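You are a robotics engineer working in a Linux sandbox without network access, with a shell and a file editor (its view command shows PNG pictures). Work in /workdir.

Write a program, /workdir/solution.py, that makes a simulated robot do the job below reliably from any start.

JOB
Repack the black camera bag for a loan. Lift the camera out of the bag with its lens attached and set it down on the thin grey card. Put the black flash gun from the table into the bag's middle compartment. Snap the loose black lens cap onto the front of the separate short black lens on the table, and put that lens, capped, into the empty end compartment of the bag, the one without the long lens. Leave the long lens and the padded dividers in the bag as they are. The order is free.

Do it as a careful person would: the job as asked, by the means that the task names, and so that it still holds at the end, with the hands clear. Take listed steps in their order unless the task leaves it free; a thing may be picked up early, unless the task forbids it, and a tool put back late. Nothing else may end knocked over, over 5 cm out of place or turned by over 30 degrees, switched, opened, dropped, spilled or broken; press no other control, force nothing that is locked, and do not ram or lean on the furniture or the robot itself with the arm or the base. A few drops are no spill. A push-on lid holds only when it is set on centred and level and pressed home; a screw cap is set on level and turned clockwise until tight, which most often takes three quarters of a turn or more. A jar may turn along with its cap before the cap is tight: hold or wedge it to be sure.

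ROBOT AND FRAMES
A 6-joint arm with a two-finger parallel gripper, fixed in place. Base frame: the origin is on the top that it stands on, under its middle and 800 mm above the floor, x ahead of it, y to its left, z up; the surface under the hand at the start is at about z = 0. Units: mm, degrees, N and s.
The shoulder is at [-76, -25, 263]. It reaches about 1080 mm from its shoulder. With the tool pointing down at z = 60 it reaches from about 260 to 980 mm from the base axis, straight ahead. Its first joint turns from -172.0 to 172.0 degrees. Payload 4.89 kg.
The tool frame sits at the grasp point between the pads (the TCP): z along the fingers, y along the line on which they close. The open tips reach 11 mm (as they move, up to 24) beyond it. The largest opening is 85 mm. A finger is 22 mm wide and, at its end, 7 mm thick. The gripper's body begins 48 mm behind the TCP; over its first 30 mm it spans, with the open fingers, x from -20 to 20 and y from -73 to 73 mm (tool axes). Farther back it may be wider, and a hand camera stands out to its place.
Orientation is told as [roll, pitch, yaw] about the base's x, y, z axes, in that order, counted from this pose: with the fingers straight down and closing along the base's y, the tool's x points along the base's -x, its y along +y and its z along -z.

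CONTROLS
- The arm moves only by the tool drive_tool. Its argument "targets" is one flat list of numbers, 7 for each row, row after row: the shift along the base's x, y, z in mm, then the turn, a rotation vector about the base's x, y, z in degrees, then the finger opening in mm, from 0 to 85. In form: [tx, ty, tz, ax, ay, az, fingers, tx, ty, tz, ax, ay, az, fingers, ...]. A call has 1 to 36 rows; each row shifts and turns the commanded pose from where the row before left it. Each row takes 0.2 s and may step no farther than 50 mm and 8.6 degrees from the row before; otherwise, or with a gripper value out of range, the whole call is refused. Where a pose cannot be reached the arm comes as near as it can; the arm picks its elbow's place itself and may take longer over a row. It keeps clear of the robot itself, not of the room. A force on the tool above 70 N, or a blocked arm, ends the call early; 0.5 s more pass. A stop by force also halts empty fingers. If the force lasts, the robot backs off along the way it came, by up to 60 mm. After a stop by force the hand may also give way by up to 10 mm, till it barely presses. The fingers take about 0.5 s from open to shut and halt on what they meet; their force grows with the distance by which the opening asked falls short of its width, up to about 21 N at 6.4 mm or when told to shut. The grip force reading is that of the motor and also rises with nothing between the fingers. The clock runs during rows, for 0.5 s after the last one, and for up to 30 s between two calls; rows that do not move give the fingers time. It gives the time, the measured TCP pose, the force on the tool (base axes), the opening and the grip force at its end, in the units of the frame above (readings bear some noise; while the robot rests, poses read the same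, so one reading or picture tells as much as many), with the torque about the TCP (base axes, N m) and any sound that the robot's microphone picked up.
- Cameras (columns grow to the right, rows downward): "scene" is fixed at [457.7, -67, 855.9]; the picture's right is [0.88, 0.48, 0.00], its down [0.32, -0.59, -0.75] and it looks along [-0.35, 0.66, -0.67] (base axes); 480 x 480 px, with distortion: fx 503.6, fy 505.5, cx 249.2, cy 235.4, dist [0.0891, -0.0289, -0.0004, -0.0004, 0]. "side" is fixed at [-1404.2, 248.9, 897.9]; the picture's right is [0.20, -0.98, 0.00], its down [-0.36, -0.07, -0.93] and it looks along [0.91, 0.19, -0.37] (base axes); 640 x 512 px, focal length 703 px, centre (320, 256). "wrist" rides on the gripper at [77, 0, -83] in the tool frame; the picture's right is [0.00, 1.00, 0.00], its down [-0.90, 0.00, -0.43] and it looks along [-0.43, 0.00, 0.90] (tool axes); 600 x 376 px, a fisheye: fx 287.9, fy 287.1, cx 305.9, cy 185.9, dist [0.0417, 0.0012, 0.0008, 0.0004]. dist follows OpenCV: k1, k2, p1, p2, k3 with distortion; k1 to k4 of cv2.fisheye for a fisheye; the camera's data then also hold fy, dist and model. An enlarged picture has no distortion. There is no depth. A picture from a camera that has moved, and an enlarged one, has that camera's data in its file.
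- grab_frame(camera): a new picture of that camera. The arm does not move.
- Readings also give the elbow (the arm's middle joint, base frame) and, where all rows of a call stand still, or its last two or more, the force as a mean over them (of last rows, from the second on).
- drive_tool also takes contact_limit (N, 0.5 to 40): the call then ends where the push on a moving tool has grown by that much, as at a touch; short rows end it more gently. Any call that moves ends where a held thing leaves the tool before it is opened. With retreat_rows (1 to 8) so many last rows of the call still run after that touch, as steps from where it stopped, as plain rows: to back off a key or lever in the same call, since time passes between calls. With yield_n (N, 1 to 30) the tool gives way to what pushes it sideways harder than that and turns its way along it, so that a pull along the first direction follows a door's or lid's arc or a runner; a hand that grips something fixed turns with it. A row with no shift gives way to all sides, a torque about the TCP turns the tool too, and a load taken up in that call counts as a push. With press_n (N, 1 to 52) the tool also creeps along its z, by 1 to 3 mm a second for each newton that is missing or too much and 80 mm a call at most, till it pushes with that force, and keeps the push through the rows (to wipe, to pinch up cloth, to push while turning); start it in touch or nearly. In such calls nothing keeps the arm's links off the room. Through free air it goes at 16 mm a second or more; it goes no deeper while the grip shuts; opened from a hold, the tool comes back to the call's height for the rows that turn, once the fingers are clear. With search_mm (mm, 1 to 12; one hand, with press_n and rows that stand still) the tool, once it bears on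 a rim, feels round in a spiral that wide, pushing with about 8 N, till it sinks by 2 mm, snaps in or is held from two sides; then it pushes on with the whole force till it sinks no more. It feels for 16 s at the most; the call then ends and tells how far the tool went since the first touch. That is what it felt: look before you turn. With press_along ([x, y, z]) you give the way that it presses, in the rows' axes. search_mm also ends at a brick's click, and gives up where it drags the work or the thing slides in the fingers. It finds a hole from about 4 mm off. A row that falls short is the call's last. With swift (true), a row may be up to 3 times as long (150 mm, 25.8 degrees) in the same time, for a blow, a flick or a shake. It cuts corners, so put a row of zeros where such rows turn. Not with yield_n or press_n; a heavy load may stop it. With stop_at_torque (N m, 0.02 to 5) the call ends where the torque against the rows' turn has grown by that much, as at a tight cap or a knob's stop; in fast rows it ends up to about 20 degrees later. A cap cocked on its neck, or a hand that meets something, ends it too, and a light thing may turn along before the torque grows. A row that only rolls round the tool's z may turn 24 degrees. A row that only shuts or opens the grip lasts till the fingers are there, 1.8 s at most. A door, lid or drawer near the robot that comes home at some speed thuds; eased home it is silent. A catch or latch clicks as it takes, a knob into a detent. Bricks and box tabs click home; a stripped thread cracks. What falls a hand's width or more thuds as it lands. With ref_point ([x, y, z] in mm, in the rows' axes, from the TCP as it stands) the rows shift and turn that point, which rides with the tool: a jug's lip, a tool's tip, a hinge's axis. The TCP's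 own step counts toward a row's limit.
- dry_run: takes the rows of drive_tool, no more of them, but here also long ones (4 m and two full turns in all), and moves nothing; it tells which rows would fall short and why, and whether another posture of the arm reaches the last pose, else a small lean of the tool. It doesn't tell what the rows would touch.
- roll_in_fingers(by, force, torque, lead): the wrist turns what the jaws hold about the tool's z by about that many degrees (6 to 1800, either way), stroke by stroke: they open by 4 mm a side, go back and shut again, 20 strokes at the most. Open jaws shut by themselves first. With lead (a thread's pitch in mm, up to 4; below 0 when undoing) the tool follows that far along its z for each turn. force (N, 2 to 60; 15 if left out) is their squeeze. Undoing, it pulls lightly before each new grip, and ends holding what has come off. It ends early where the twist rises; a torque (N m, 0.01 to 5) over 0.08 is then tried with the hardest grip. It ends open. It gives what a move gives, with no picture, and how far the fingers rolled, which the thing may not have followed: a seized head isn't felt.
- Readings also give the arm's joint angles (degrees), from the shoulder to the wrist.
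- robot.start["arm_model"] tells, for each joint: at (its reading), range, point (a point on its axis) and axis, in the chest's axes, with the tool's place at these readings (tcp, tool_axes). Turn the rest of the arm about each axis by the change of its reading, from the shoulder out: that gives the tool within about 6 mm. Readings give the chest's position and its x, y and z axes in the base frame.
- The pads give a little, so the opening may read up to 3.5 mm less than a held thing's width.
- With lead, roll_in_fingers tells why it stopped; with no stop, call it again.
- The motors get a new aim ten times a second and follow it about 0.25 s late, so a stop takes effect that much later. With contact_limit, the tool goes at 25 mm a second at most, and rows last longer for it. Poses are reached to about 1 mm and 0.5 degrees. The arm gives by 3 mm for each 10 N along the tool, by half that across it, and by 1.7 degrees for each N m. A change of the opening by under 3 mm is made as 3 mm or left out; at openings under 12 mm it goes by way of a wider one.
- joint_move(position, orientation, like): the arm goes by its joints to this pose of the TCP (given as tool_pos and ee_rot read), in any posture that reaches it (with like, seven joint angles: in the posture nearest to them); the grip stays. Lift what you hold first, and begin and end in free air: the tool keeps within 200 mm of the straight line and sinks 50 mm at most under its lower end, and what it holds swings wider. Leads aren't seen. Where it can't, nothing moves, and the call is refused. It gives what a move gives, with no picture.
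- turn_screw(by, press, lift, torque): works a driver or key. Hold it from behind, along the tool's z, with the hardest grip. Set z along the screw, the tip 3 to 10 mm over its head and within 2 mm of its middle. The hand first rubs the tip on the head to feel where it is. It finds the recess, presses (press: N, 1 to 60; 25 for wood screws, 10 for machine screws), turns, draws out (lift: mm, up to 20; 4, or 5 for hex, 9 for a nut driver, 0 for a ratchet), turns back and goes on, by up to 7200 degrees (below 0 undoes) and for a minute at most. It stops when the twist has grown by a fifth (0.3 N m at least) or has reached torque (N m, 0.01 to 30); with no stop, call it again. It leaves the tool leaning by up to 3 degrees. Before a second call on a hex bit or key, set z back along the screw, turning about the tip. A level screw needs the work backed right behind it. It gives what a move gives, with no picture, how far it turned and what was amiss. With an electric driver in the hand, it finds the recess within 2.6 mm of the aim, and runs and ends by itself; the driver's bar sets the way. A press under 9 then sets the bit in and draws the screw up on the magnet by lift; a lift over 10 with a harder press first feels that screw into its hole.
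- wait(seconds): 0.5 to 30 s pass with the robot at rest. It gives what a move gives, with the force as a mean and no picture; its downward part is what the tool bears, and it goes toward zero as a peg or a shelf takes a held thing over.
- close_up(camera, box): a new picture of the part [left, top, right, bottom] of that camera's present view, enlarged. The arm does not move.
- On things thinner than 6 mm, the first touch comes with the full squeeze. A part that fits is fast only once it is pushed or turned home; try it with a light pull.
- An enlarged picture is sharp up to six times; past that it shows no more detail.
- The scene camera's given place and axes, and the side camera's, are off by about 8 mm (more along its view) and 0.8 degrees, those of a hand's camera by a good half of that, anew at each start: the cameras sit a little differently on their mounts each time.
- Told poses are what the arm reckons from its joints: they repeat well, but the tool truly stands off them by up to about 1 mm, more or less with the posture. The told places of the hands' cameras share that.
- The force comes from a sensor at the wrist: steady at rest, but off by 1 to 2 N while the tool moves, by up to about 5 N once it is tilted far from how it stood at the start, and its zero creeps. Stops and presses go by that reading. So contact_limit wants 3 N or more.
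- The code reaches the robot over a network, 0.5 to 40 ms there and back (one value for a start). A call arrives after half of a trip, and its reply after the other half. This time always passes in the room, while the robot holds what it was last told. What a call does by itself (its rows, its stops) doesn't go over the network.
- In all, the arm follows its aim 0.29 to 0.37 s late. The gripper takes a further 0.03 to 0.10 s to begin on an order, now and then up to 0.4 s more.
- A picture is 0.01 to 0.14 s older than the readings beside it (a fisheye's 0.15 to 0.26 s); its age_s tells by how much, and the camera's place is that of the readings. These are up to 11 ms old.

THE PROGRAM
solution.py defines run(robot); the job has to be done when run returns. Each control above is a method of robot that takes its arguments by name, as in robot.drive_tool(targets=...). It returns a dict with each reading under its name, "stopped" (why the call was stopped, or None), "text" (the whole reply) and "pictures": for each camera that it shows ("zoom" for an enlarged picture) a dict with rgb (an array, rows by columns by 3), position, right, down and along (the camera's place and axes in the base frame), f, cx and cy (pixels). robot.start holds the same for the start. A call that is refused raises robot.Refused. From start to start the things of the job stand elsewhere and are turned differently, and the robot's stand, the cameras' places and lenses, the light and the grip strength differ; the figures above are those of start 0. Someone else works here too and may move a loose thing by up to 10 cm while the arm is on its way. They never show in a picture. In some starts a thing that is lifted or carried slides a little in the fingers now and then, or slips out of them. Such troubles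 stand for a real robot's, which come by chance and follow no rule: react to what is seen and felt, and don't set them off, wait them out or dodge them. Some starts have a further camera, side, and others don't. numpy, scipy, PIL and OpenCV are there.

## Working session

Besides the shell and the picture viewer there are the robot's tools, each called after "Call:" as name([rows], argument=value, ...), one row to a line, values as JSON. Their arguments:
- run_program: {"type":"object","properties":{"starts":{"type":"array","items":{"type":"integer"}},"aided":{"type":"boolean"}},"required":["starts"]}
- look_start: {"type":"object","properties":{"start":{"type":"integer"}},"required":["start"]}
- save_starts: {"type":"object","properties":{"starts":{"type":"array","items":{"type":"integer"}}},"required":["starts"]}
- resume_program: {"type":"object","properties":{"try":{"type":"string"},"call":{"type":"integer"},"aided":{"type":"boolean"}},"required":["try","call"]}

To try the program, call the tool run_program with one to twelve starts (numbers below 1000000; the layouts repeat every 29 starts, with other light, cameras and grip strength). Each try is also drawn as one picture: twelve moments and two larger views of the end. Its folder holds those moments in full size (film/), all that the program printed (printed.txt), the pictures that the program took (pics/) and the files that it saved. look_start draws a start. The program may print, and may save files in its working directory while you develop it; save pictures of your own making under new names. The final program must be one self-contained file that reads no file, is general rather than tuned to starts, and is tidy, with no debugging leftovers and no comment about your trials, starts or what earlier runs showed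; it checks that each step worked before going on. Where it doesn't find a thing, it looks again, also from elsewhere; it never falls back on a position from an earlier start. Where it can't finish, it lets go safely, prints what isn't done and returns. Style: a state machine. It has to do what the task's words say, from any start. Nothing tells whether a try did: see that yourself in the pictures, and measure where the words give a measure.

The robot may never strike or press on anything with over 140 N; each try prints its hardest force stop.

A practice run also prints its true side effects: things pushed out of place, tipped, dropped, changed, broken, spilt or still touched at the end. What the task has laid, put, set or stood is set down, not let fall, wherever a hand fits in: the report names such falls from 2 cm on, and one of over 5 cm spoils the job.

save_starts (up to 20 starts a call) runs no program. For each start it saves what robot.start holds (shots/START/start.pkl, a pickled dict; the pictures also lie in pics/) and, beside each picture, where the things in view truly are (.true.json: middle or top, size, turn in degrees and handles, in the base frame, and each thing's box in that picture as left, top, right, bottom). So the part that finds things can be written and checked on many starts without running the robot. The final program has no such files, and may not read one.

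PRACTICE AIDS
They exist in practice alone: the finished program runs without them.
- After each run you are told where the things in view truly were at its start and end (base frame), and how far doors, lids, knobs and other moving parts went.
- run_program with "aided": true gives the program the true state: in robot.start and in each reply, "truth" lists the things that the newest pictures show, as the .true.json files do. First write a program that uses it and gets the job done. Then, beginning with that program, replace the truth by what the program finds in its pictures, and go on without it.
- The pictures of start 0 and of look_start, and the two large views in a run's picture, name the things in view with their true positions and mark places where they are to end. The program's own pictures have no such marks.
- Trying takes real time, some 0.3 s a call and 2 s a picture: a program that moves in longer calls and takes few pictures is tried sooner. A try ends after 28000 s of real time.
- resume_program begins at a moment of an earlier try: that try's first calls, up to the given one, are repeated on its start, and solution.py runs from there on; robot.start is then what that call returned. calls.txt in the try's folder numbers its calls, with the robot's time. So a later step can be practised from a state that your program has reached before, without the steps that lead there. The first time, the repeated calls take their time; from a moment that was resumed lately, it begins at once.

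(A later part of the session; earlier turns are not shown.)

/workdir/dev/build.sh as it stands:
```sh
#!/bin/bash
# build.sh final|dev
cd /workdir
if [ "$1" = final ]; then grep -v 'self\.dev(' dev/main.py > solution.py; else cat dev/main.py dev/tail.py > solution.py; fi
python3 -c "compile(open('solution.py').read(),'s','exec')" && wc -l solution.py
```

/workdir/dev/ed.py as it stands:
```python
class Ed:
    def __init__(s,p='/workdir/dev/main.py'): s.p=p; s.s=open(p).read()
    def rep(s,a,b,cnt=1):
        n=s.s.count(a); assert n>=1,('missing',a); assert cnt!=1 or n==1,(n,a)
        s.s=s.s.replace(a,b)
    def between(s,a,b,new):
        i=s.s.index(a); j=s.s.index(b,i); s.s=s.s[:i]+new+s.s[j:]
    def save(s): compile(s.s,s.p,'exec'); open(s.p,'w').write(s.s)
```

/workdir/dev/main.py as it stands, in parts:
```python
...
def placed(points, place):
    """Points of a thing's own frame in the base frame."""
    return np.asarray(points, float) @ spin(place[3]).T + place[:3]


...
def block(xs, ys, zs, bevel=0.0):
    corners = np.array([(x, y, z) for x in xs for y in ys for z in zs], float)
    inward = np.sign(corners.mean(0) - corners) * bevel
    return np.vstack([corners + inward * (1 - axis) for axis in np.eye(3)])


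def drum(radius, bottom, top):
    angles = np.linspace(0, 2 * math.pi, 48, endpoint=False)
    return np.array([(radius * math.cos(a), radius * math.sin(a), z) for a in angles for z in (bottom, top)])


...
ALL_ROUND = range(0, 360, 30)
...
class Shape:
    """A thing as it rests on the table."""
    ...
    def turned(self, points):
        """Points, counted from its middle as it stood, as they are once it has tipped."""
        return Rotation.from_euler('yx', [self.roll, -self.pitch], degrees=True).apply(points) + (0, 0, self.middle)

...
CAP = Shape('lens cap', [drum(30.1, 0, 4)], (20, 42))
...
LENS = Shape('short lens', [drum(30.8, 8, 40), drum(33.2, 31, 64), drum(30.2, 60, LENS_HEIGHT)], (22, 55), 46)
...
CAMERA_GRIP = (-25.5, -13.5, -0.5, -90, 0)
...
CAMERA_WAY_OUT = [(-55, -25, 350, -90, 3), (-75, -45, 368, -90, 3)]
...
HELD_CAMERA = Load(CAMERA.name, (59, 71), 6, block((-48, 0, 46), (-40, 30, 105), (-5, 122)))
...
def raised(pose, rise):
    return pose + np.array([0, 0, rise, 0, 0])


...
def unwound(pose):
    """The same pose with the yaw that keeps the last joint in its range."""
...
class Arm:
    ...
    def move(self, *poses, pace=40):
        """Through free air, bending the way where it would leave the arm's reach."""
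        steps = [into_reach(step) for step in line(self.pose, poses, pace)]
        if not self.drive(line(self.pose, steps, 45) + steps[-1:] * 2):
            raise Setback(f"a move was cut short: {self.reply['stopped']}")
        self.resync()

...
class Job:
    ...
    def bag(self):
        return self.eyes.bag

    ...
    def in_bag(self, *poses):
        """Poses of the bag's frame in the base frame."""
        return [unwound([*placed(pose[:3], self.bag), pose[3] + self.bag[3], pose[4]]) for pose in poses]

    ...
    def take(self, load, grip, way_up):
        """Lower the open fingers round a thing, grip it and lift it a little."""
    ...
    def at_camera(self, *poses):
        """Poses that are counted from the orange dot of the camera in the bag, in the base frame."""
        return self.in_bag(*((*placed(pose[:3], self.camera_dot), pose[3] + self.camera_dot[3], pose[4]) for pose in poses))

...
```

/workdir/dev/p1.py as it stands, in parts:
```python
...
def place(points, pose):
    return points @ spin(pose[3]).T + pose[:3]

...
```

```bash
cd /workdir && python3 - <<'EOF'
import pickle, numpy as np
for r in (31,39,33,30):
    st,R=pickle.load(open(f'runs/033_start{r}/replies.pkl','rb'))
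    tr=open(f'runs/033_start{r}/trace.txt').read().split('\n')
    print('==',r)
    for i,(n,rep) in enumerate(R):
        if any(k in tr[i] for k in('lift_camera','set_camera','check_camera','find_camera')):
            for t in rep.get('truth',[]):
                if 'camera'==t['name'][-6:] or 'zoom' in t['name'] or 'kit' in t['name']:
                    print(i+1,tr[i].split()[1],{k:v for k,v in t.items() if k not in('box',)})
EOF
```

```text
== 31
56 find_camera {'name': 'reflex camera', 'centre': [267.0, 805.0, 73.0], 'size': [123.0, 84.0, 70.0], 'yaw': -140.0, 'tilt': 90, 'foot_top_z': [12.0, 135.0]}
57 find_camera {'name': 'reflex camera', 'centre': [267.0, 805.0, 73.0], 'size': [123.0, 84.0, 70.0], 'yaw': -140.0, 'tilt': 90, 'foot_top_z': [12.0, 135.0]}
58 find_camera {'name': 'reflex camera', 'centre': [267.0, 805.0, 73.0], 'size': [123.0, 84.0, 70.0], 'yaw': -140.0, 'tilt': 90, 'foot_top_z': [12.0, 135.0]}
59 find_camera {'name': 'reflex camera', 'centre': [267.0, 805.0, 73.0], 'size': [123.0, 84.0, 70.0], 'yaw': -140.0, 'tilt': 90, 'foot_top_z': [12.0, 135.0]}
60 find_camera {'name': 'reflex camera', 'centre': [267.0, 805.0, 73.0], 'size': [123.0, 84.0, 70.0], 'yaw': -140.0, 'tilt': 90, 'foot_top_z': [12.0, 135.0]}
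61 lift_camera {'name': 'reflex camera', 'centre': [267.0, 805.0, 73.0], 'size': [123.0, 84.0, 70.0], 'yaw': -140.0, 'tilt': 90, 'foot_top_z': [12.0, 135.0]}
62 lift_camera {'name': 'reflex camera', 'centre': [267.0, 805.0, 73.0], 'size': [123.0, 84.0, 70.0], 'yaw': -140.0, 'tilt': 90, 'foot_top_z': [12.0, 135.0]}
63 lift_camera {'name': 'reflex camera', 'centre': [267.0, 805.0, 73.0], 'size': [123.0, 84.0, 70.0], 'yaw': -141.0, 'tilt': 90, 'foot_top_z': [12.0, 135.0]}
63 lift_camera {'name': 'standard zoom lens', 'centre': [324.0, 799.0, 62.0], 'size': [65.0, 65.0, 86.0], 'yaw': -155.0, 'tilt': 90, 'foot_top_z': [29.0, 94.0]}
64 lift_camera {'name': 'reflex camera', 'centre': [268.0, 806.0, 74.0], 'size': [123.0, 84.0, 70.0], 'yaw': 179.0, 'tilt': 90, 'foot_top_z': [12.0, 135.0]}
64 lift_camera {'name': 'standard zoom lens', 'centre': [325.0, 799.0, 62.0], 'size': [65.0, 65.0, 86.0], 'yaw': 179.0, 'tilt': 90, 'foot_top_z': [29.0, 94.0]}
65 lift_camera {'name': 'reflex camera', 'centre': [268.0, 806.0, 103.0], 'size': [123.0, 84.0, 70.0], 'yaw': 128.0, 'tilt': 90, 'foot_top_z': [41.0, 165.0]}
65 lift_camera {'name': 'standard zoom lens', 'centre': [324.0, 799.0, 91.0], 'size': [65.0, 65.0, 86.0], 'yaw': 129.0, 'tilt': 90, 'foot_top_z': [58.0, 124.0]}
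65 lift_camera {'name': 'zoom ring', 'centre': [329.0, 799.0, 91.0], 'moves': 'turns', 'axis': [1.0, -0.03, -0.01], 'pivot': [329.0, 799.0, 91.0], 'now': 0.3, 'shut_open': [0.0, 70.0]}
66 lift_camera {'name': 'reflex camera', 'centre': [267.0, 804.0, 206.0], 'size': [123.0, 84.0, 70.0], 'yaw': -146.0, 'tilt': 90, 'foot_top_z': [144.0, 267.0]}
66 lift_camera {'name': 'standard zoom lens', 'centre': [324.0, 797.0, 194.0], 'size': [65.0, 65.0, 86.0], 'yaw': -147.0, 'tilt': 90, 'foot_top_z': [161.0, 227.0]}
66 lift_camera {'name': 'zoom ring', 'centre': [329.0, 796.0, 194.0], 'moves': 'turns', 'axis': [1.0, -0.03, 0.0], 'pivot': [329.0, 796.0, 194.0], 'now': 10.1, 'shut_open': [0.0, 70.0]}
66 lift_camera {'name': 'zoom sleeve', 'centre': [273.0, 913.0, 103.0], 'moves': 'slides', 'axis': [-0.52, -0.26, 0.81], 'now': -0.3, 'shut_open': [0.0, -30.0]}
67 set_camera {'name': 'reflex camera', 'centre': [22.0, 693.0, 93.0], 'size': [123.0, 84.0, 70.0], 'yaw': -86.0, 'tilt': 90, 'foot_top_z': [31.0, 155.0]}
67 set_camera {'name': 'standard zoom lens', 'centre': [-21.0, 730.0, 81.0], 'size': [65.0, 65.0, 86.0], 'yaw': -86.0, 'tilt': 90, 'foot_top_z': [48.0, 114.0]}
67 set_camera {'name': 'zoom ring', 'centre': [-25.0, 733.0, 81.0], 'moves': 'turns', 'axis': [-0.83, 0.56, -0.01], 'pivot': [-25.0, 733.0, 81.0], 'now': 10.1, 'shut_open': [0.0, 70.0]}
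68 set_camera {'name': 'reflex camera', 'centre': [22.0, 693.0, 93.0], 'size': [123.0, 84.0, 70.0], 'yaw': -86.0, 'tilt': 90, 'foot_top_z': [31.0, 155.0]}
68 set_camera {'name': 'standard zoom lens', 'centre': [-21.0, 730.0, 81.0], 'size': [65.0, 65.0, 86.0], 'yaw': -86.0, 'tilt': 90, 'foot_top_z': [48.0, 114.0]}
68 set_camera {'name': 'zoom ring', 'centre': [-25.0, 733.0, 81.0], 'moves': 'turns', 'axis': [-0.83, 0.56, -0.01], 'pivot': [-25.0, 733.0, 81.0], 'now': 10.1, 'shut_open': [0.0, 70.0]}
69 set_camera {'name': 'reflex camera', 'centre': [21.0, 695.0, 86.0], 'size': [123.0, 84.0, 70.0], 'yaw': -87.0, 'tilt': 90, 'foot_top_z': [24.0, 148.0]}
69 set_camera {'name': 'standard zoom lens', 'centre': [-23.0, 732.0, 74.0], 'size': [65.0, 65.0, 86.0], 'yaw': -86.0, 'tilt': 90, 'foot_top_z': [41.0, 107.0]}
69 set_camera {'name': 'zoom ring', 'centre': [-27.0, 734.0, 74.0], 'moves': 'turns', 'axis': [-0.83, 0.56, -0.01], 'pivot': [-27.0, 734.0, 74.0], 'now': 10.1, 'shut_open': [0.0, 70.0]}
70 set_camera {'name': 'reflex camera', 'centre': [21.0, 695.0, 64.0], 'size': [123.0, 84.0, 70.0], 'yaw': 160.0, 'tilt': 90, 'foot_top_z': [2.0, 125.0]}
70 set_camera {'name': 'standard zoom lens', 'centre': [-23.0, 732.0, 52.0], 'size': [65.0, 65.0, 86.0], 'yaw': 164.0, 'tilt': 90, 'foot_top_z': [20.0, 85.0]}
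70 set_camera {'name': 'zoom ring', 'centre': [-27.0, 735.0, 52.0], 'moves': 'turns', 'axis': [-0.83, 0.56, 0.0], 'pivot': [-27.0, 735.0, 52.0], 'now': 10.1, 'shut_open': [0.0, 70.0]}
71 set_camera {'name': 'reflex camera', 'centre': [21.0, 695.0, 64.0], 'size': [123.0, 84.0, 70.0], 'yaw': -27.0, 'tilt': 90, 'foot_top_z': [2.0, 125.0]}
71 set_camera {'name': 'standard zoom lens', 'centre': [-23.0, 732.0, 52.0], 'size': [65.0, 65.0, 86.0], 'yaw': -28.0, 'tilt': 90, 'foot_top_z': [19.0, 85.0]}
71 set_camera {'name': 'zoom ring', 'centre': [-27.0, 735.0, 52.0], 'moves': 'turns', 'axis': [-0.83, 0.56, 0.0], 'pivot': [-27.0, 735.0, 52.0], 'now': 10.1, 'shut_open': [0.0, 70.0]}
72 set_camera {'name': 'reflex camera', 'centre': [21.0, 695.0, 64.0], 'size': [123.0, 84.0, 70.0], 'yaw': -27.0, 'tilt': 90, 'foot_top_z': [2.0, 125.0]}
72 set_camera {'name': 'standard zoom lens', 'centre': [-23.0, 732.0, 52.0], 'size': [65.0, 65.0, 86.0], 'yaw': -28.0, 'tilt': 90, 'foot_top_z': [19.0, 85.0]}
72 set_camera {'name': 'zoom ring', 'centre': [-27.0, 735.0, 52.0], 'moves': 'turns', 'axis': [-0.83, 0.56, 0.0], 'pivot': [-27.0, 735.0, 52.0], 'now': 10.1, 'shut_open': [0.0, 70.0]}
73 check_camera {'name': 'reflex camera', 'centre': [21.0, 695.0, 64.0], 'size': [123.0, 84.0, 70.0], 'yaw': -27.0, 'tilt': 90, 'foot_top_z': [2.0, 125.0]}
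73 check_camera {'name': 'standard zoom lens', 'centre': [-23.0, 732.0, 52.0], 'size': [65.0, 65.0, 86.0], 'yaw': -28.0, 'tilt': 90, 'foot_top_z': [19.0, 85.0]}
73 check_camera {'name': 'zoom ring', 'centre': [-27.0, 735.0, 52.0], 'moves': 'turns', 'axis': [-0.83, 0.56, 0.0], 'pivot': [-27.0, 735.0, 52.0], 'now': 10.1, 'shut_open': [0.0, 70.0]}
74 check_camera {'name': 'reflex camera', 'centre': [21.0, 695.0, 64.0], 'size': [123.0, 84.0, 70.0], 'yaw': -27.0, 'tilt': 90, 'foot_top_z': [2.0, 125.0]}
74 check_camera {'name': 'standard zoom lens', 'centre': [-23.0, 732.0, 52.0], 'size': [65.0, 65.0, 86.0], 'yaw': -28.0, 'tilt': 90, 'foot_top_z': [19.0, 85.0]}
74 check_camera {'name': 'zoom ring', 'centre': [-27.0, 735.0, 52.0], 'moves': 'turns', 'axis': [-0.83, 0.56, 0.0], 'pivot': [-27.0, 735.0, 52.0], 'now': 10.1, 'shut_open': [0.0, 70.0]}
== 39
56 find_camera {'name': 'reflex camera', 'centre': [793.0, 416.0, 73.0], 'size': [123.0, 84.0, 70.0], 'yaw': 175.0, 'tilt': 90, 'foot_top_z': [12.0, 135.0]}
57 find_camera {'name': 'reflex camera', 'centre': [793.0, 416.0, 73.0], 'size': [123.0, 84.0, 70.0], 'yaw': 175.0, 'tilt': 90, 'foot_top_z': [12.0, 135.0]}
58 find_camera {'name': 'reflex camera', 'centre': [793.0, 416.0, 73.0], 'size': [123.0, 84.0, 70.0], 'yaw': 175.0, 'tilt': 90, 'foot_top_z': [12.0, 135.0]}
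59 find_camera {'name': 'reflex camera', 'centre': [793.0, 416.0, 73.0], 'size': [123.0, 84.0, 70.0], 'yaw': 175.0, 'tilt': 90, 'foot_top_z': [12.0, 135.0]}
60 find_camera {'name': 'reflex camera', 'centre': [793.0, 416.0, 73.0], 'size': [123.0, 84.0, 70.0], 'yaw': 175.0, 'tilt': 90, 'foot_top_z': [12.0, 135.0]}
61 lift_camera {'name': 'reflex camera', 'centre': [793.0, 416.0, 73.0], 'size': [123.0, 84.0, 70.0], 'yaw': 175.0, 'tilt': 90, 'foot_top_z': [12.0, 135.0]}
62 lift_camera {'name': 'reflex camera', 'centre': [793.0, 416.0, 73.0], 'size': [123.0, 84.0, 70.0], 'yaw': 175.0, 'tilt': 90, 'foot_top_z': [12.0, 135.0]}
63 lift_camera {'name': 'reflex camera', 'centre': [793.0, 416.0, 73.0], 'size': [123.0, 84.0, 70.0], 'yaw': 175.0, 'tilt': 90, 'foot_top_z': [12.0, 135.0]}
64 lift_camera {'name': 'reflex camera', 'centre': [794.0, 416.0, 73.0], 'size': [123.0, 84.0, 70.0], 'yaw': 135.0, 'tilt': 90, 'foot_top_z': [11.0, 135.0]}
65 lift_camera {'name': 'reflex camera', 'centre': [796.0, 416.0, 102.0], 'size': [123.0, 84.0, 70.0], 'yaw': 33.0, 'tilt': 90, 'foot_top_z': [39.0, 165.0]}
65 lift_camera {'name': 'standard zoom lens', 'centre': [831.0, 371.0, 91.0], 'size': [65.0, 65.0, 86.0], 'yaw': 33.0, 'tilt': 90, 'foot_top_z': [57.0, 124.0]}
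65 lift_camera {'name': 'zoom ring', 'centre': [834.0, 367.0, 91.0], 'moves': 'turns', 'axis': [0.68, -0.73, 0.01], 'pivot': [834.0, 367.0, 91.0], 'now': 0.3, 'shut_open': [0.0, 70.0]}
66 lift_camera {'name': 'reflex camera', 'centre': [795.0, 415.0, 204.0], 'size': [123.0, 84.0, 70.0], 'yaw': 20.0, 'tilt': 90, 'foot_top_z': [142.0, 267.0]}
66 lift_camera {'name': 'standard zoom lens', 'centre': [829.0, 370.0, 193.0], 'size': [65.0, 65.0, 86.0], 'yaw': 20.0, 'tilt': 90, 'foot_top_z': [160.0, 227.0]}
66 lift_camera {'name': 'zoom ring', 'centre': [833.0, 366.0, 193.0], 'moves': 'turns', 'axis': [0.68, -0.74, 0.01], 'pivot': [833.0, 366.0, 193.0], 'now': 7.9, 'shut_open': [0.0, 70.0]}
66 lift_camera {'name': 'zoom sleeve', 'centre': [874.0, 489.0, 103.0], 'moves': 'slides', 'axis': [-0.55, 0.19, 0.81], 'now': -0.2, 'shut_open': [0.0, -30.0]}
67 set_camera {'name': 'reflex camera', 'centre': [293.0, 420.0, 92.0], 'size': [123.0, 84.0, 70.0], 'yaw': 78.0, 'tilt': 90, 'foot_top_z': [30.0, 154.0]}
67 set_camera {'name': 'standard zoom lens', 'centre': [347.0, 403.0, 80.0], 'size': [65.0, 65.0, 86.0], 'yaw': 79.0, 'tilt': 90, 'foot_top_z': [47.0, 113.0]}
67 set_camera {'name': 'zoom ring', 'centre': [352.0, 402.0, 80.0], 'moves': 'turns', 'axis': [0.98, -0.2, 0.0], 'pivot': [352.0, 402.0, 80.0], 'now': 7.9, 'shut_open': [0.0, 70.0]}
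68 set_camera {'name': 'reflex camera', 'centre': [293.0, 420.0, 92.0], 'size': [123.0, 84.0, 70.0], 'yaw': 78.0, 'tilt': 90, 'foot_top_z': [30.0, 154.0]}
68 set_camera {'name': 'standard zoom lens', 'centre': [347.0, 403.0, 80.0], 'size': [65.0, 65.0, 86.0], 'yaw': 79.0, 'tilt': 90, 'foot_top_z': [47.0, 113.0]}
68 set_camera {'name': 'zoom ring', 'centre': [352.0, 402.0, 80.0], 'moves': 'turns', 'axis': [0.98, -0.2, 0.0], 'pivot': [352.0, 402.0, 80.0], 'now': 7.9, 'shut_open': [0.0, 70.0]}
69 set_camera {'name': 'reflex camera', 'centre': [294.0, 419.0, 85.0], 'size': [123.0, 84.0, 70.0], 'yaw': 54.0, 'tilt': 89, 'foot_top_z': [22.0, 148.0]}
69 set_camera {'name': 'standard zoom lens', 'centre': [349.0, 402.0, 74.0], 'size': [65.0, 65.0, 86.0], 'yaw': 54.0, 'tilt': 89, 'foot_top_z': [40.0, 107.0]}
69 set_camera {'name': 'zoom ring', 'centre': [354.0, 401.0, 74.0], 'moves': 'turns', 'axis': [0.98, -0.19, 0.01], 'pivot': [354.0, 401.0, 74.0], 'now': 7.9, 'shut_open': [0.0, 70.0]}
70 set_camera {'name': 'reflex camera', 'centre': [293.0, 418.0, 64.0], 'size': [123.0, 84.0, 70.0], 'yaw': 167.0, 'tilt': 90, 'foot_top_z': [2.0, 125.0]}
70 set_camera {'name': 'standard zoom lens', 'centre': [348.0, 401.0, 52.0], 'size': [65.0, 65.0, 86.0], 'yaw': 166.0, 'tilt': 90, 'foot_top_z': [19.0, 85.0]}
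70 set_camera {'name': 'zoom ring', 'centre': [352.0, 400.0, 52.0], 'moves': 'turns', 'axis': [0.98, -0.21, 0.0], 'pivot': [352.0, 400.0, 52.0], 'now': 7.9, 'shut_open': [0.0, 70.0]}
71 set_camera {'name': 'reflex camera', 'centre': [293.0, 418.0, 64.0], 'size': [123.0, 84.0, 70.0], 'yaw': 175.0, 'tilt': 90, 'foot_top_z': [2.0, 125.0]}
71 set_camera {'name': 'standard zoom lens', 'centre': [348.0, 401.0, 52.0], 'size': [65.0, 65.0, 86.0], 'yaw': 174.0, 'tilt': 90, 'foot_top_z': [19.0, 85.0]}
71 set_camera {'name': 'zoom ring', 'centre': [352.0, 400.0, 52.0], 'moves': 'turns', 'axis': [0.98, -0.21, 0.0], 'pivot': [352.0, 400.0, 52.0], 'now': 7.9, 'shut_open': [0.0, 70.0]}
72 set_camera {'name': 'reflex camera', 'centre': [293.0, 418.0, 64.0], 'size': [123.0, 84.0, 70.0], 'yaw': 175.0, 'tilt': 90, 'foot_top_z': [2.0, 125.0]}
72 set_camera {'name': 'standard zoom lens', 'centre': [348.0, 401.0, 52.0], 'size': [65.0, 65.0, 86.0], 'yaw': 174.0, 'tilt': 90, 'foot_top_z': [19.0, 85.0]}
72 set_camera {'name': 'zoom ring', 'centre': [352.0, 400.0, 52.0], 'moves': 'turns', 'axis': [0.98, -0.21, 0.0], 'pivot': [352.0, 400.0, 52.0], 'now': 7.9, 'shut_open': [0.0, 70.0]}
73 check_camera {'name': 'reflex camera', 'centre': [293.0, 418.0, 64.0], 'size': [123.0, 84.0, 70.0], 'yaw': 175.0, 'tilt': 90, 'foot_top_z': [2.0, 125.0]}
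73 check_camera {'name': 'standard zoom lens', 'centre': [348.0, 401.0, 52.0], 'size': [65.0, 65.0, 86.0], 'yaw': 174.0, 'tilt': 90, 'foot_top_z': [19.0, 85.0]}
73 check_camera {'name': 'zoom ring', 'centre': [352.0, 400.0, 52.0], 'moves': 'turns', 'axis': [0.98, -0.21, 0.0], 'pivot': [352.0, 400.0, 52.0], 'now': 7.9, 'shut_open': [0.0, 70.0]}
74 check_camera {'name': 'reflex camera', 'centre': [293.0, 418.0, 64.0], 'size': [123.0, 84.0, 70.0], 'yaw': 175.0, 'tilt': 90, 'foot_top_z': [2.0, 125.0]}
74 check_camera {'name': 'standard zoom lens', 'centre': [348.0, 401.0, 52.0], 'size': [65.0, 65.0, 86.0], 'yaw': 174.0, 'tilt': 90, 'foot_top_z': [19.0, 85.0]}
74 check_camera {'name': 'zoom ring', 'centre': [352.0, 400.0, 52.0], 'moves': 'turns', 'axis': [0.98, -0.21, 0.0], 'pivot': [352.0, 400.0, 52.0], 'now': 7.9, 'shut_open': [0.0, 70.0]}
== 33
58 find_camera {'name': 'reflex camera', 'centre': [267.0, 805.0, 73.0], 'size': [123.0, 84.0, 70.0], 'yaw': -140.0, 'tilt': 90, 'foot_top_z': [12.0, 135.0]}
59 find_camera {'name': 'reflex camera', 'centre': [267.0, 805.0, 73.0], 'size': [123.0, 84.0, 70.0], 'yaw': -140.0, 'tilt': 90, 'foot_top_z': [12.0, 135.0]}
60 find_camera {'name': 'reflex camera', 'centre': [267.0, 805.0, 73.0], 'size': [123.0, 84.0, 70.0], 'yaw': -140.0, 'tilt': 90, 'foot_top_z': [12.0, 135.0]}
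61 find_camera {'name': 'reflex camera', 'centre': [267.0, 805.0, 73.0], 'size': [123.0, 84.0, 70.0], 'yaw': -140.0, 'tilt': 90, 'foot_top_z': [12.0, 135.0]}
62 find_camera {'name': 'reflex camera', 'centre': [267.0, 805.0, 73.0], 'size': [123.0, 84.0, 70.0], 'yaw': -140.0, 'tilt': 90, 'foot_top_z': [12.0, 135.0]}
63 lift_camera {'name': 'reflex camera', 'centre': [267.0, 805.0, 73.0], 'size': [123.0, 84.0, 70.0], 'yaw': -140.0, 'tilt': 90, 'foot_top_z': [12.0, 135.0]}
64 lift_camera {'name': 'reflex camera', 'centre': [267.0, 805.0, 73.0], 'size': [123.0, 84.0, 70.0], 'yaw': -140.0, 'tilt': 90, 'foot_top_z': [12.0, 135.0]}
65 lift_camera {'name': 'reflex camera', 'centre': [267.0, 805.0, 73.0], 'size': [123.0, 84.0, 70.0], 'yaw': -140.0, 'tilt': 90, 'foot_top_z': [12.0, 135.0]}
65 lift_camera {'name': 'standard zoom lens', 'centre': [324.0, 799.0, 61.0], 'size': [65.0, 65.0, 86.0], 'yaw': -154.0, 'tilt': 90, 'foot_top_z': [29.0, 94.0]}
66 lift_camera {'name': 'reflex camera', 'centre': [267.0, 805.0, 73.0], 'size': [123.0, 84.0, 70.0], 'yaw': -180.0, 'tilt': 90, 'foot_top_z': [12.0, 135.0]}
66 lift_camera {'name': 'standard zoom lens', 'centre': [324.0, 799.0, 62.0], 'size': [65.0, 65.0, 86.0], 'yaw': -180.0, 'tilt': 90, 'foot_top_z': [29.0, 94.0]}
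67 lift_camera {'name': 'reflex camera', 'centre': [268.0, 805.0, 102.0], 'size': [123.0, 84.0, 70.0], 'yaw': 85.0, 'tilt': 90, 'foot_top_z': [40.0, 165.0]}
67 lift_camera {'name': 'standard zoom lens', 'centre': [325.0, 799.0, 91.0], 'size': [65.0, 65.0, 86.0], 'yaw': 86.0, 'tilt': 90, 'foot_top_z': [57.0, 124.0]}
67 lift_camera {'name': 'zoom ring', 'centre': [330.0, 799.0, 91.0], 'moves': 'turns', 'axis': [1.0, 0.0, 0.0], 'pivot': [330.0, 799.0, 91.0], 'now': 0.1, 'shut_open': [0.0, 70.0]}
68 lift_camera {'name': 'reflex camera', 'centre': [269.0, 804.0, 205.0], 'size': [123.0, 84.0, 70.0], 'yaw': 69.0, 'tilt': 89, 'foot_top_z': [142.0, 268.0]}
68 lift_camera {'name': 'standard zoom lens', 'centre': [326.0, 798.0, 194.0], 'size': [65.0, 65.0, 86.0], 'yaw': 69.0, 'tilt': 89, 'foot_top_z': [160.0, 228.0]}
68 lift_camera {'name': 'zoom ring', 'centre': [331.0, 798.0, 194.0], 'moves': 'turns', 'axis': [1.0, -0.01, 0.01], 'pivot': [331.0, 798.0, 194.0], 'now': 0.1, 'shut_open': [0.0, 70.0]}
68 lift_camera {'name': 'zoom sleeve', 'centre': [273.0, 913.0, 103.0], 'moves': 'slides', 'axis': [-0.52, -0.26, 0.82], 'now': -0.2, 'shut_open': [0.0, -30.0]}
69 set_camera {'name': 'reflex camera', 'centre': [8.0, 697.0, 93.0], 'size': [123.0, 84.0, 70.0], 'yaw': 110.0, 'tilt': 90, 'foot_top_z': [29.0, 156.0]}
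69 set_camera {'name': 'standard zoom lens', 'centre': [61.0, 716.0, 81.0], 'size': [65.0, 65.0, 86.0], 'yaw': 110.0, 'tilt': 90, 'foot_top_z': [47.0, 115.0]}
69 set_camera {'name': 'zoom ring', 'centre': [66.0, 718.0, 81.0], 'moves': 'turns', 'axis': [0.91, 0.42, 0.0], 'pivot': [66.0, 718.0, 81.0], 'now': 0.1, 'shut_open': [0.0, 70.0]}
70 set_camera {'name': 'reflex camera', 'centre': [8.0, 697.0, 93.0], 'size': [123.0, 84.0, 70.0], 'yaw': 110.0, 'tilt': 90, 'foot_top_z': [29.0, 156.0]}
70 set_camera {'name': 'standard zoom lens', 'centre': [61.0, 716.0, 81.0], 'size': [65.0, 65.0, 86.0], 'yaw': 110.0, 'tilt': 90, 'foot_top_z': [47.0, 115.0]}
70 set_camera {'name': 'zoom ring', 'centre': [66.0, 718.0, 81.0], 'moves': 'turns', 'axis': [0.91, 0.42, 0.0], 'pivot': [66.0, 718.0, 81.0], 'now': 0.1, 'shut_open': [0.0, 70.0]}
71 set_camera {'name': 'reflex camera', 'centre': [8.0, 696.0, 84.0], 'size': [123.0, 84.0, 70.0], 'yaw': 103.0, 'tilt': 90, 'foot_top_z': [21.0, 148.0]}
71 set_camera {'name': 'standard zoom lens', 'centre': [62.0, 716.0, 73.0], 'size': [65.0, 65.0, 86.0], 'yaw': 104.0, 'tilt': 90, 'foot_top_z': [39.0, 107.0]}
71 set_camera {'name': 'zoom ring', 'centre': [66.0, 718.0, 73.0], 'moves': 'turns', 'axis': [0.91, 0.42, 0.01], 'pivot': [66.0, 718.0, 73.0], 'now': 0.1, 'shut_open': [0.0, 70.0]}
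72 set_camera {'name': 'reflex camera', 'centre': [8.0, 695.0, 64.0], 'size': [123.0, 84.0, 70.0], 'yaw': -141.0, 'tilt': 90, 'foot_top_z': [2.0, 125.0]}
72 set_camera {'name': 'standard zoom lens', 'centre': [62.0, 713.0, 52.0], 'size': [65.0, 65.0, 86.0], 'yaw': -154.0, 'tilt': 90, 'foot_top_z': [20.0, 85.0]}
72 set_camera {'name': 'zoom ring', 'centre': [67.0, 715.0, 52.0], 'moves': 'turns', 'axis': [0.91, 0.41, 0.0], 'pivot': [67.0, 715.0, 52.0], 'now': 0.1, 'shut_open': [0.0, 70.0]}
73 set_camera {'name': 'reflex camera', 'centre': [8.0, 695.0, 64.0], 'size': [123.0, 84.0, 70.0], 'yaw': -149.0, 'tilt': 90, 'foot_top_z': [2.0, 125.0]}
73 set_camera {'name': 'standard zoom lens', 'centre': [62.0, 713.0, 52.0], 'size': [65.0, 65.0, 86.0], 'yaw': -150.0, 'tilt': 90, 'foot_top_z': [19.0, 85.0]}
73 set_camera {'name': 'zoom ring', 'centre': [67.0, 715.0, 52.0], 'moves': 'turns', 'axis': [0.91, 0.41, 0.0], 'pivot': [67.0, 715.0, 52.0], 'now': 0.1, 'shut_open': [0.0, 70.0]}
74 set_camera {'name': 'reflex camera', 'centre': [8.0, 695.0, 64.0], 'size': [123.0, 84.0, 70.0], 'yaw': -149.0, 'tilt': 90, 'foot_top_z': [2.0, 125.0]}
74 set_camera {'name': 'standard zoom lens', 'centre': [62.0, 713.0, 52.0], 'size': [65.0, 65.0, 86.0], 'yaw': -150.0, 'tilt': 90, 'foot_top_z': [19.0, 85.0]}
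74 set_camera {'name': 'zoom ring', 'centre': [67.0, 715.0, 52.0], 'moves': 'turns', 'axis': [0.91, 0.41, 0.0], 'pivot': [67.0, 715.0, 52.0], 'now': 0.1, 'shut_open': [0.0, 70.0]}
75 check_camera {'name': 'reflex camera', 'centre': [8.0, 695.0, 64.0], 'size': [123.0, 84.0, 70.0], 'yaw': -149.0, 'tilt': 90, 'foot_top_z': [2.0, 125.0]}
75 check_camera {'name': 'standard zoom lens', 'centre': [62.0, 713.0, 52.0], 'size': [65.0, 65.0, 86.0], 'yaw': -150.0, 'tilt': 90, 'foot_top_z': [19.0, 85.0]}
75 check_camera {'name': 'zoom ring', 'centre': [67.0, 715.0, 52.0], 'moves': 'turns', 'axis': [0.91, 0.41, 0.0], 'pivot': [67.0, 715.0, 52.0], 'now': 0.1, 'shut_open': [0.0, 70.0]}
76 check_camera {'name': 'reflex camera', 'centre': [8.0, 695.0, 64.0], 'size': [123.0, 84.0, 70.0], 'yaw': -149.0, 'tilt': 90, 'foot_top_z': [2.0, 125.0]}
76 check_camera {'name': 'standard zoom lens', 'centre': [62.0, 713.0, 52.0], 'size': [65.0, 65.0, 86.0], 'yaw': -150.0, 'tilt': 90, 'foot_top_z': [19.0, 85.0]}
76 check_camera {'name': 'zoom ring', 'centre': [67.0, 715.0, 52.0], 'moves': 'turns', 'axis': [0.91, 0.41, 0.0], 'pivot': [67.0, 715.0, 52.0], 'now': 0.1, 'shut_open': [0.0, 70.0]}
== 30
58 find_camera {'name': 'reflex camera', 'centre': [793.0, 416.0, 73.0], 'size': [123.0, 84.0, 70.0], 'yaw': 175.0, 'tilt': 90, 'foot_top_z': [12.0, 135.0]}
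59 find_camera {'name': 'reflex camera', 'centre': [793.0, 416.0, 73.0], 'size': [123.0, 84.0, 70.0], 'yaw': 175.0, 'tilt': 90, 'foot_top_z': [12.0, 135.0]}
60 find_camera {'name': 'reflex camera', 'centre': [793.0, 416.0, 73.0], 'size': [123.0, 84.0, 70.0], 'yaw': 175.0, 'tilt': 90, 'foot_top_z': [12.0, 135.0]}
61 find_camera {'name': 'reflex camera', 'centre': [793.0, 416.0, 73.0], 'size': [123.0, 84.0, 70.0], 'yaw': 175.0, 'tilt': 90, 'foot_top_z': [12.0, 135.0]}
62 find_camera {'name': 'reflex camera', 'centre': [793.0, 416.0, 73.0], 'size': [123.0, 84.0, 70.0], 'yaw': 175.0, 'tilt': 90, 'foot_top_z': [12.0, 135.0]}
63 lift_camera {'name': 'reflex camera', 'centre': [793.0, 416.0, 73.0], 'size': [123.0, 84.0, 70.0], 'yaw': 175.0, 'tilt': 90, 'foot_top_z': [12.0, 135.0]}
64 lift_camera {'name': 'reflex camera', 'centre': [793.0, 416.0, 73.0], 'size': [123.0, 84.0, 70.0], 'yaw': 175.0, 'tilt': 90, 'foot_top_z': [12.0, 135.0]}
65 lift_camera {'name': 'reflex camera', 'centre': [793.0, 416.0, 73.0], 'size': [123.0, 84.0, 70.0], 'yaw': 177.0, 'tilt': 90, 'foot_top_z': [11.0, 135.0]}
65 lift_camera {'name': 'standard zoom lens', 'centre': [829.0, 371.0, 61.0], 'size': [65.0, 65.0, 86.0], 'yaw': 162.0, 'tilt': 90, 'foot_top_z': [29.0, 94.0]}
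66 lift_camera {'name': 'reflex camera', 'centre': [794.0, 415.0, 73.0], 'size': [123.0, 84.0, 70.0], 'yaw': 135.0, 'tilt': 91, 'foot_top_z': [11.0, 135.0]}
67 lift_camera {'name': 'reflex camera', 'centre': [795.0, 415.0, 102.0], 'size': [123.0, 84.0, 70.0], 'yaw': 47.0, 'tilt': 90, 'foot_top_z': [39.0, 164.0]}
67 lift_camera {'name': 'standard zoom lens', 'centre': [831.0, 370.0, 90.0], 'size': [65.0, 65.0, 86.0], 'yaw': 47.0, 'tilt': 90, 'foot_top_z': [56.0, 123.0]}
67 lift_camera {'name': 'zoom ring', 'centre': [835.0, 367.0, 90.0], 'moves': 'turns', 'axis': [0.7, -0.72, 0.0], 'pivot': [835.0, 367.0, 90.0], 'now': 0.1, 'shut_open': [0.0, 70.0]}
68 lift_camera {'name': 'reflex camera', 'centre': [794.0, 416.0, 205.0], 'size': [123.0, 84.0, 70.0], 'yaw': 49.0, 'tilt': 90, 'foot_top_z': [142.0, 268.0]}
68 lift_camera {'name': 'standard zoom lens', 'centre': [829.0, 371.0, 193.0], 'size': [65.0, 65.0, 86.0], 'yaw': 49.0, 'tilt': 90, 'foot_top_z': [159.0, 227.0]}
68 lift_camera {'name': 'zoom ring', 'centre': [833.0, 367.0, 193.0], 'moves': 'turns', 'axis': [0.69, -0.72, 0.0], 'pivot': [833.0, 367.0, 193.0], 'now': 0.1, 'shut_open': [0.0, 70.0]}
68 lift_camera {'name': 'zoom sleeve', 'centre': [873.0, 488.0, 103.0], 'moves': 'slides', 'axis': [-0.55, 0.18, 0.81], 'now': -0.2, 'shut_open': [0.0, -30.0]}
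69 set_camera {'name': 'reflex camera', 'centre': [462.0, 566.0, 93.0], 'size': [123.0, 84.0, 70.0], 'yaw': 178.0, 'tilt': 90, 'foot_top_z': [30.0, 156.0]}
69 set_camera {'name': 'standard zoom lens', 'centre': [476.0, 622.0, 81.0], 'size': [65.0, 65.0, 86.0], 'yaw': 178.0, 'tilt': 90, 'foot_top_z': [47.0, 115.0]}
69 set_camera {'name': 'zoom ring', 'centre': [477.0, 627.0, 81.0], 'moves': 'turns', 'axis': [0.15, 0.99, 0.0], 'pivot': [477.0, 627.0, 81.0], 'now': 0.1, 'shut_open': [0.0, 70.0]}
70 set_camera {'name': 'reflex camera', 'centre': [462.0, 566.0, 93.0], 'size': [123.0, 84.0, 70.0], 'yaw': 178.0, 'tilt': 90, 'foot_top_z': [30.0, 156.0]}
70 set_camera {'name': 'standard zoom lens', 'centre': [476.0, 622.0, 81.0], 'size': [65.0, 65.0, 86.0], 'yaw': 178.0, 'tilt': 90, 'foot_top_z': [47.0, 115.0]}
70 set_camera {'name': 'zoom ring', 'centre': [477.0, 627.0, 81.0], 'moves': 'turns', 'axis': [0.15, 0.99, 0.0], 'pivot': [477.0, 627.0, 81.0], 'now': 0.1, 'shut_open': [0.0, 70.0]}
71 set_camera {'name': 'reflex camera', 'centre': [461.0, 567.0, 85.0], 'size': [123.0, 84.0, 70.0], 'yaw': 163.0, 'tilt': 90, 'foot_top_z': [22.0, 148.0]}
71 set_camera {'name': 'standard zoom lens', 'centre': [475.0, 623.0, 73.0], 'size': [65.0, 65.0, 86.0], 'yaw': 163.0, 'tilt': 90, 'foot_top_z': [40.0, 107.0]}
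71 set_camera {'name': 'zoom ring', 'centre': [476.0, 628.0, 73.0], 'moves': 'turns', 'axis': [0.14, 0.99, 0.01], 'pivot': [476.0, 628.0, 73.0], 'now': 0.1, 'shut_open': [0.0, 70.0]}
72 set_camera {'name': 'reflex camera', 'centre': [461.0, 566.0, 65.0], 'size': [123.0, 84.0, 70.0], 'yaw': -174.0, 'tilt': 90, 'foot_top_z': [2.0, 127.0]}
72 set_camera {'name': 'standard zoom lens', 'centre': [475.0, 622.0, 53.0], 'size': [65.0, 65.0, 86.0], 'yaw': -174.0, 'tilt': 90, 'foot_top_z': [19.0, 86.0]}
72 set_camera {'name': 'zoom ring', 'centre': [476.0, 627.0, 53.0], 'moves': 'turns', 'axis': [0.15, 0.99, -0.01], 'pivot': [476.0, 627.0, 53.0], 'now': 0.1, 'shut_open': [0.0, 70.0]}
73 set_camera {'name': 'reflex camera', 'centre': [460.0, 567.0, 64.0], 'size': [123.0, 84.0, 70.0], 'yaw': -92.0, 'tilt': 90, 'foot_top_z': [2.0, 125.0]}
73 set_camera {'name': 'standard zoom lens', 'centre': [474.0, 622.0, 52.0], 'size': [65.0, 65.0, 86.0], 'yaw': -95.0, 'tilt': 90, 'foot_top_z': [19.0, 85.0]}
73 set_camera {'name': 'zoom ring', 'centre': [475.0, 627.0, 52.0], 'moves': 'turns', 'axis': [0.15, 0.99, 0.0], 'pivot': [475.0, 627.0, 52.0], 'now': 0.0, 'shut_open': [0.0, 70.0]}
74 set_camera {'name': 'reflex camera', 'centre': [460.0, 567.0, 64.0], 'size': [123.0, 84.0, 70.0], 'yaw': -92.0, 'tilt': 90, 'foot_top_z': [2.0, 125.0]}
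74 set_camera {'name': 'standard zoom lens', 'centre': [474.0, 622.0, 52.0], 'size': [65.0, 65.0, 86.0], 'yaw': -95.0, 'tilt': 90, 'foot_top_z': [19.0, 85.0]}
74 set_camera {'name': 'zoom ring', 'centre': [475.0, 627.0, 52.0], 'moves': 'turns', 'axis': [0.15, 0.99, 0.0], 'pivot': [475.0, 627.0, 52.0], 'now': 0.0, 'shut_open': [0.0, 70.0]}
75 check_camera {'name': 'reflex camera', 'centre': [460.0, 567.0, 64.0], 'size': [123.0, 84.0, 70.0], 'yaw': -92.0, 'tilt': 90, 'foot_top_z': [2.0, 125.0]}
75 check_camera {'name': 'standard zoom lens', 'centre': [474.0, 622.0, 52.0], 'size': [65.0, 65.0, 86.0], 'yaw': -95.0, 'tilt': 90, 'foot_top_z': [19.0, 85.0]}
75 check_camera {'name': 'zoom ring', 'centre': [475.0, 627.0, 52.0], 'moves': 'turns', 'axis': [0.15, 0.99, 0.0], 'pivot': [475.0, 627.0, 52.0], 'now': 0.0, 'shut_open': [0.0, 70.0]}
76 check_camera {'name': 'reflex camera', 'centre': [460.0, 567.0, 64.0], 'size': [123.0, 84.0, 70.0], 'yaw': -92.0, 'tilt': 90, 'foot_top_z': [2.0, 125.0]}
76 check_camera {'name': 'standard zoom lens', 'centre': [474.0, 622.0, 52.0], 'size': [65.0, 65.0, 86.0], 'yaw': -95.0, 'tilt': 90, 'foot_top_z': [19.0, 85.0]}
76 check_camera {'name': 'zoom ring', 'centre': [475.0, 627.0, 52.0], 'moves': 'turns', 'axis': [0.15, 0.99, 0.0], 'pivot': [475.0, 627.0, 52.0], 'now': 0.0, 'shut_open': [0.0, 70.0]}
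```

```bash
cd /workdir && cat > /tmp/e.py <<'EOF'
import sys; sys.path.insert(0,'/workdir/dev')
from ed import Ed
e=Ed()
e.rep("""CAMERA_GRIP = (-25.5, -13.5, -0.5, -90, 0)
""","""CAMERA_GRIP = (-25.5, -13.5, -0.5, -90, 0)
CAMERA_RAISED = (-25.5, -13.5, 55, -87, 0)  # turned so that the zoom ring stays off the divider
""")
e.rep("""        grip, = self.at_camera(CAMERA_GRIP)
        clear, *way = self.in_bag((-40, self.camera_dot[1] + CAMERA_GRIP[1], 265, self.camera_dot[3] - 90, 0),
                                  *CAMERA_WAY_OUT)
""","""        grip, above = self.at_camera(CAMERA_GRIP, CAMERA_RAISED)
        _, y, _, yaw = self.camera_dot
        clear, *way = self.in_bag((-40, y + CAMERA_RAISED[1] + 1, 265, yaw + CAMERA_RAISED[3], 0), *CAMERA_WAY_OUT)
""")
e.rep("""        self.take(HELD_CAMERA, grip, [raised(grip, 60), clear, *way])
        self.arm.move(raised(grip, 60), clear, pace=20)
""","""        self.take(HELD_CAMERA, grip, [above, clear, *way])
        self.arm.move(above, clear, pace=20)
""")
e.rep("""CAMERA = Shape('camera', [block((-28, 33), (-50, -1), (0, 107), 4), block((-28, 35), (-49, 17), (89, 123), 7),
                          block((-39, -23), (-52, 0), (30, 71), 1), block((-47, -30), (-45, -25), (44, 56)),
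                          *(drum(*size)[:, [0, 2, 1]] + (0, 0, 50) for size in ((33, -5, 25), (35, 25, 70), (29, 70, 82)))],
               (26, 75), 50, ALL_ROUND, slack=3)
""","""CAMERA_BODY = [block((-28, 33), (-50, -1), (0, 107), 4), block((-28, 35), (-49, 17), (89, 123), 7),
               block((-39, -23), (-52, 0), (30, 71), 1), block((-47, -30), (-45, -25), (44, 56))]
CAMERA_BARREL = [drum(*size)[:, [0, 2, 1]] + (0, 0, 50) for size in ((33, -5, 25), (35, 25, 70), (29, 70, 82))]
CAMERA = Shape('camera', CAMERA_BODY + CAMERA_BARREL, (26, 75), 50, ALL_ROUND, slack=3)
""")
e.rep("""        spots = [here, *(place for other, place in self.eyes.first_seen.items() if other in (CAP.name, LENS.name, name))]
""","""        spots = [here, *(spot for other, spot in self.eyes.first_seen.items() if other in (CAP.name, LENS.name, name))]
""")
e.rep("""        return self.in_bag(*((*placed(pose[:3], self.camera_dot), pose[3] + self.camera_dot[3], pose[4]) for pose in poses))
""","""        return self.in_bag(*(placed_pose(pose, self.camera_dot) for pose in poses))
""")
e.rep("""        return [unwound([*placed(pose[:3], self.bag), pose[3] + self.bag[3], pose[4]]) for pose in poses]
""","""        return [unwound(placed_pose(pose, self.bag)) for pose in poses]
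""")
e.rep("""def nearest_turn(angle, reference):""","""def placed_pose(pose, place):
    return np.array([*placed(pose[:3], place), pose[3] + place[3], pose[4]])


def nearest_turn(angle, reference):""")
e.rep("""            grip = unwound([*placed(shape.turned(point), place), place[3] + yaw + option[0], -lean if option[0] else lean])
""","""            grip = unwound(placed_pose((*shape.turned(point), yaw + option[0], -lean if option[0] else lean), place))
""")
e.save()
EOF
python3 /tmp/e.py && awk 'length > 120 {print FILENAME": "FNR": "length}' dev/main.py; dev/build.sh dev
```

```text
1476 solution.py
```

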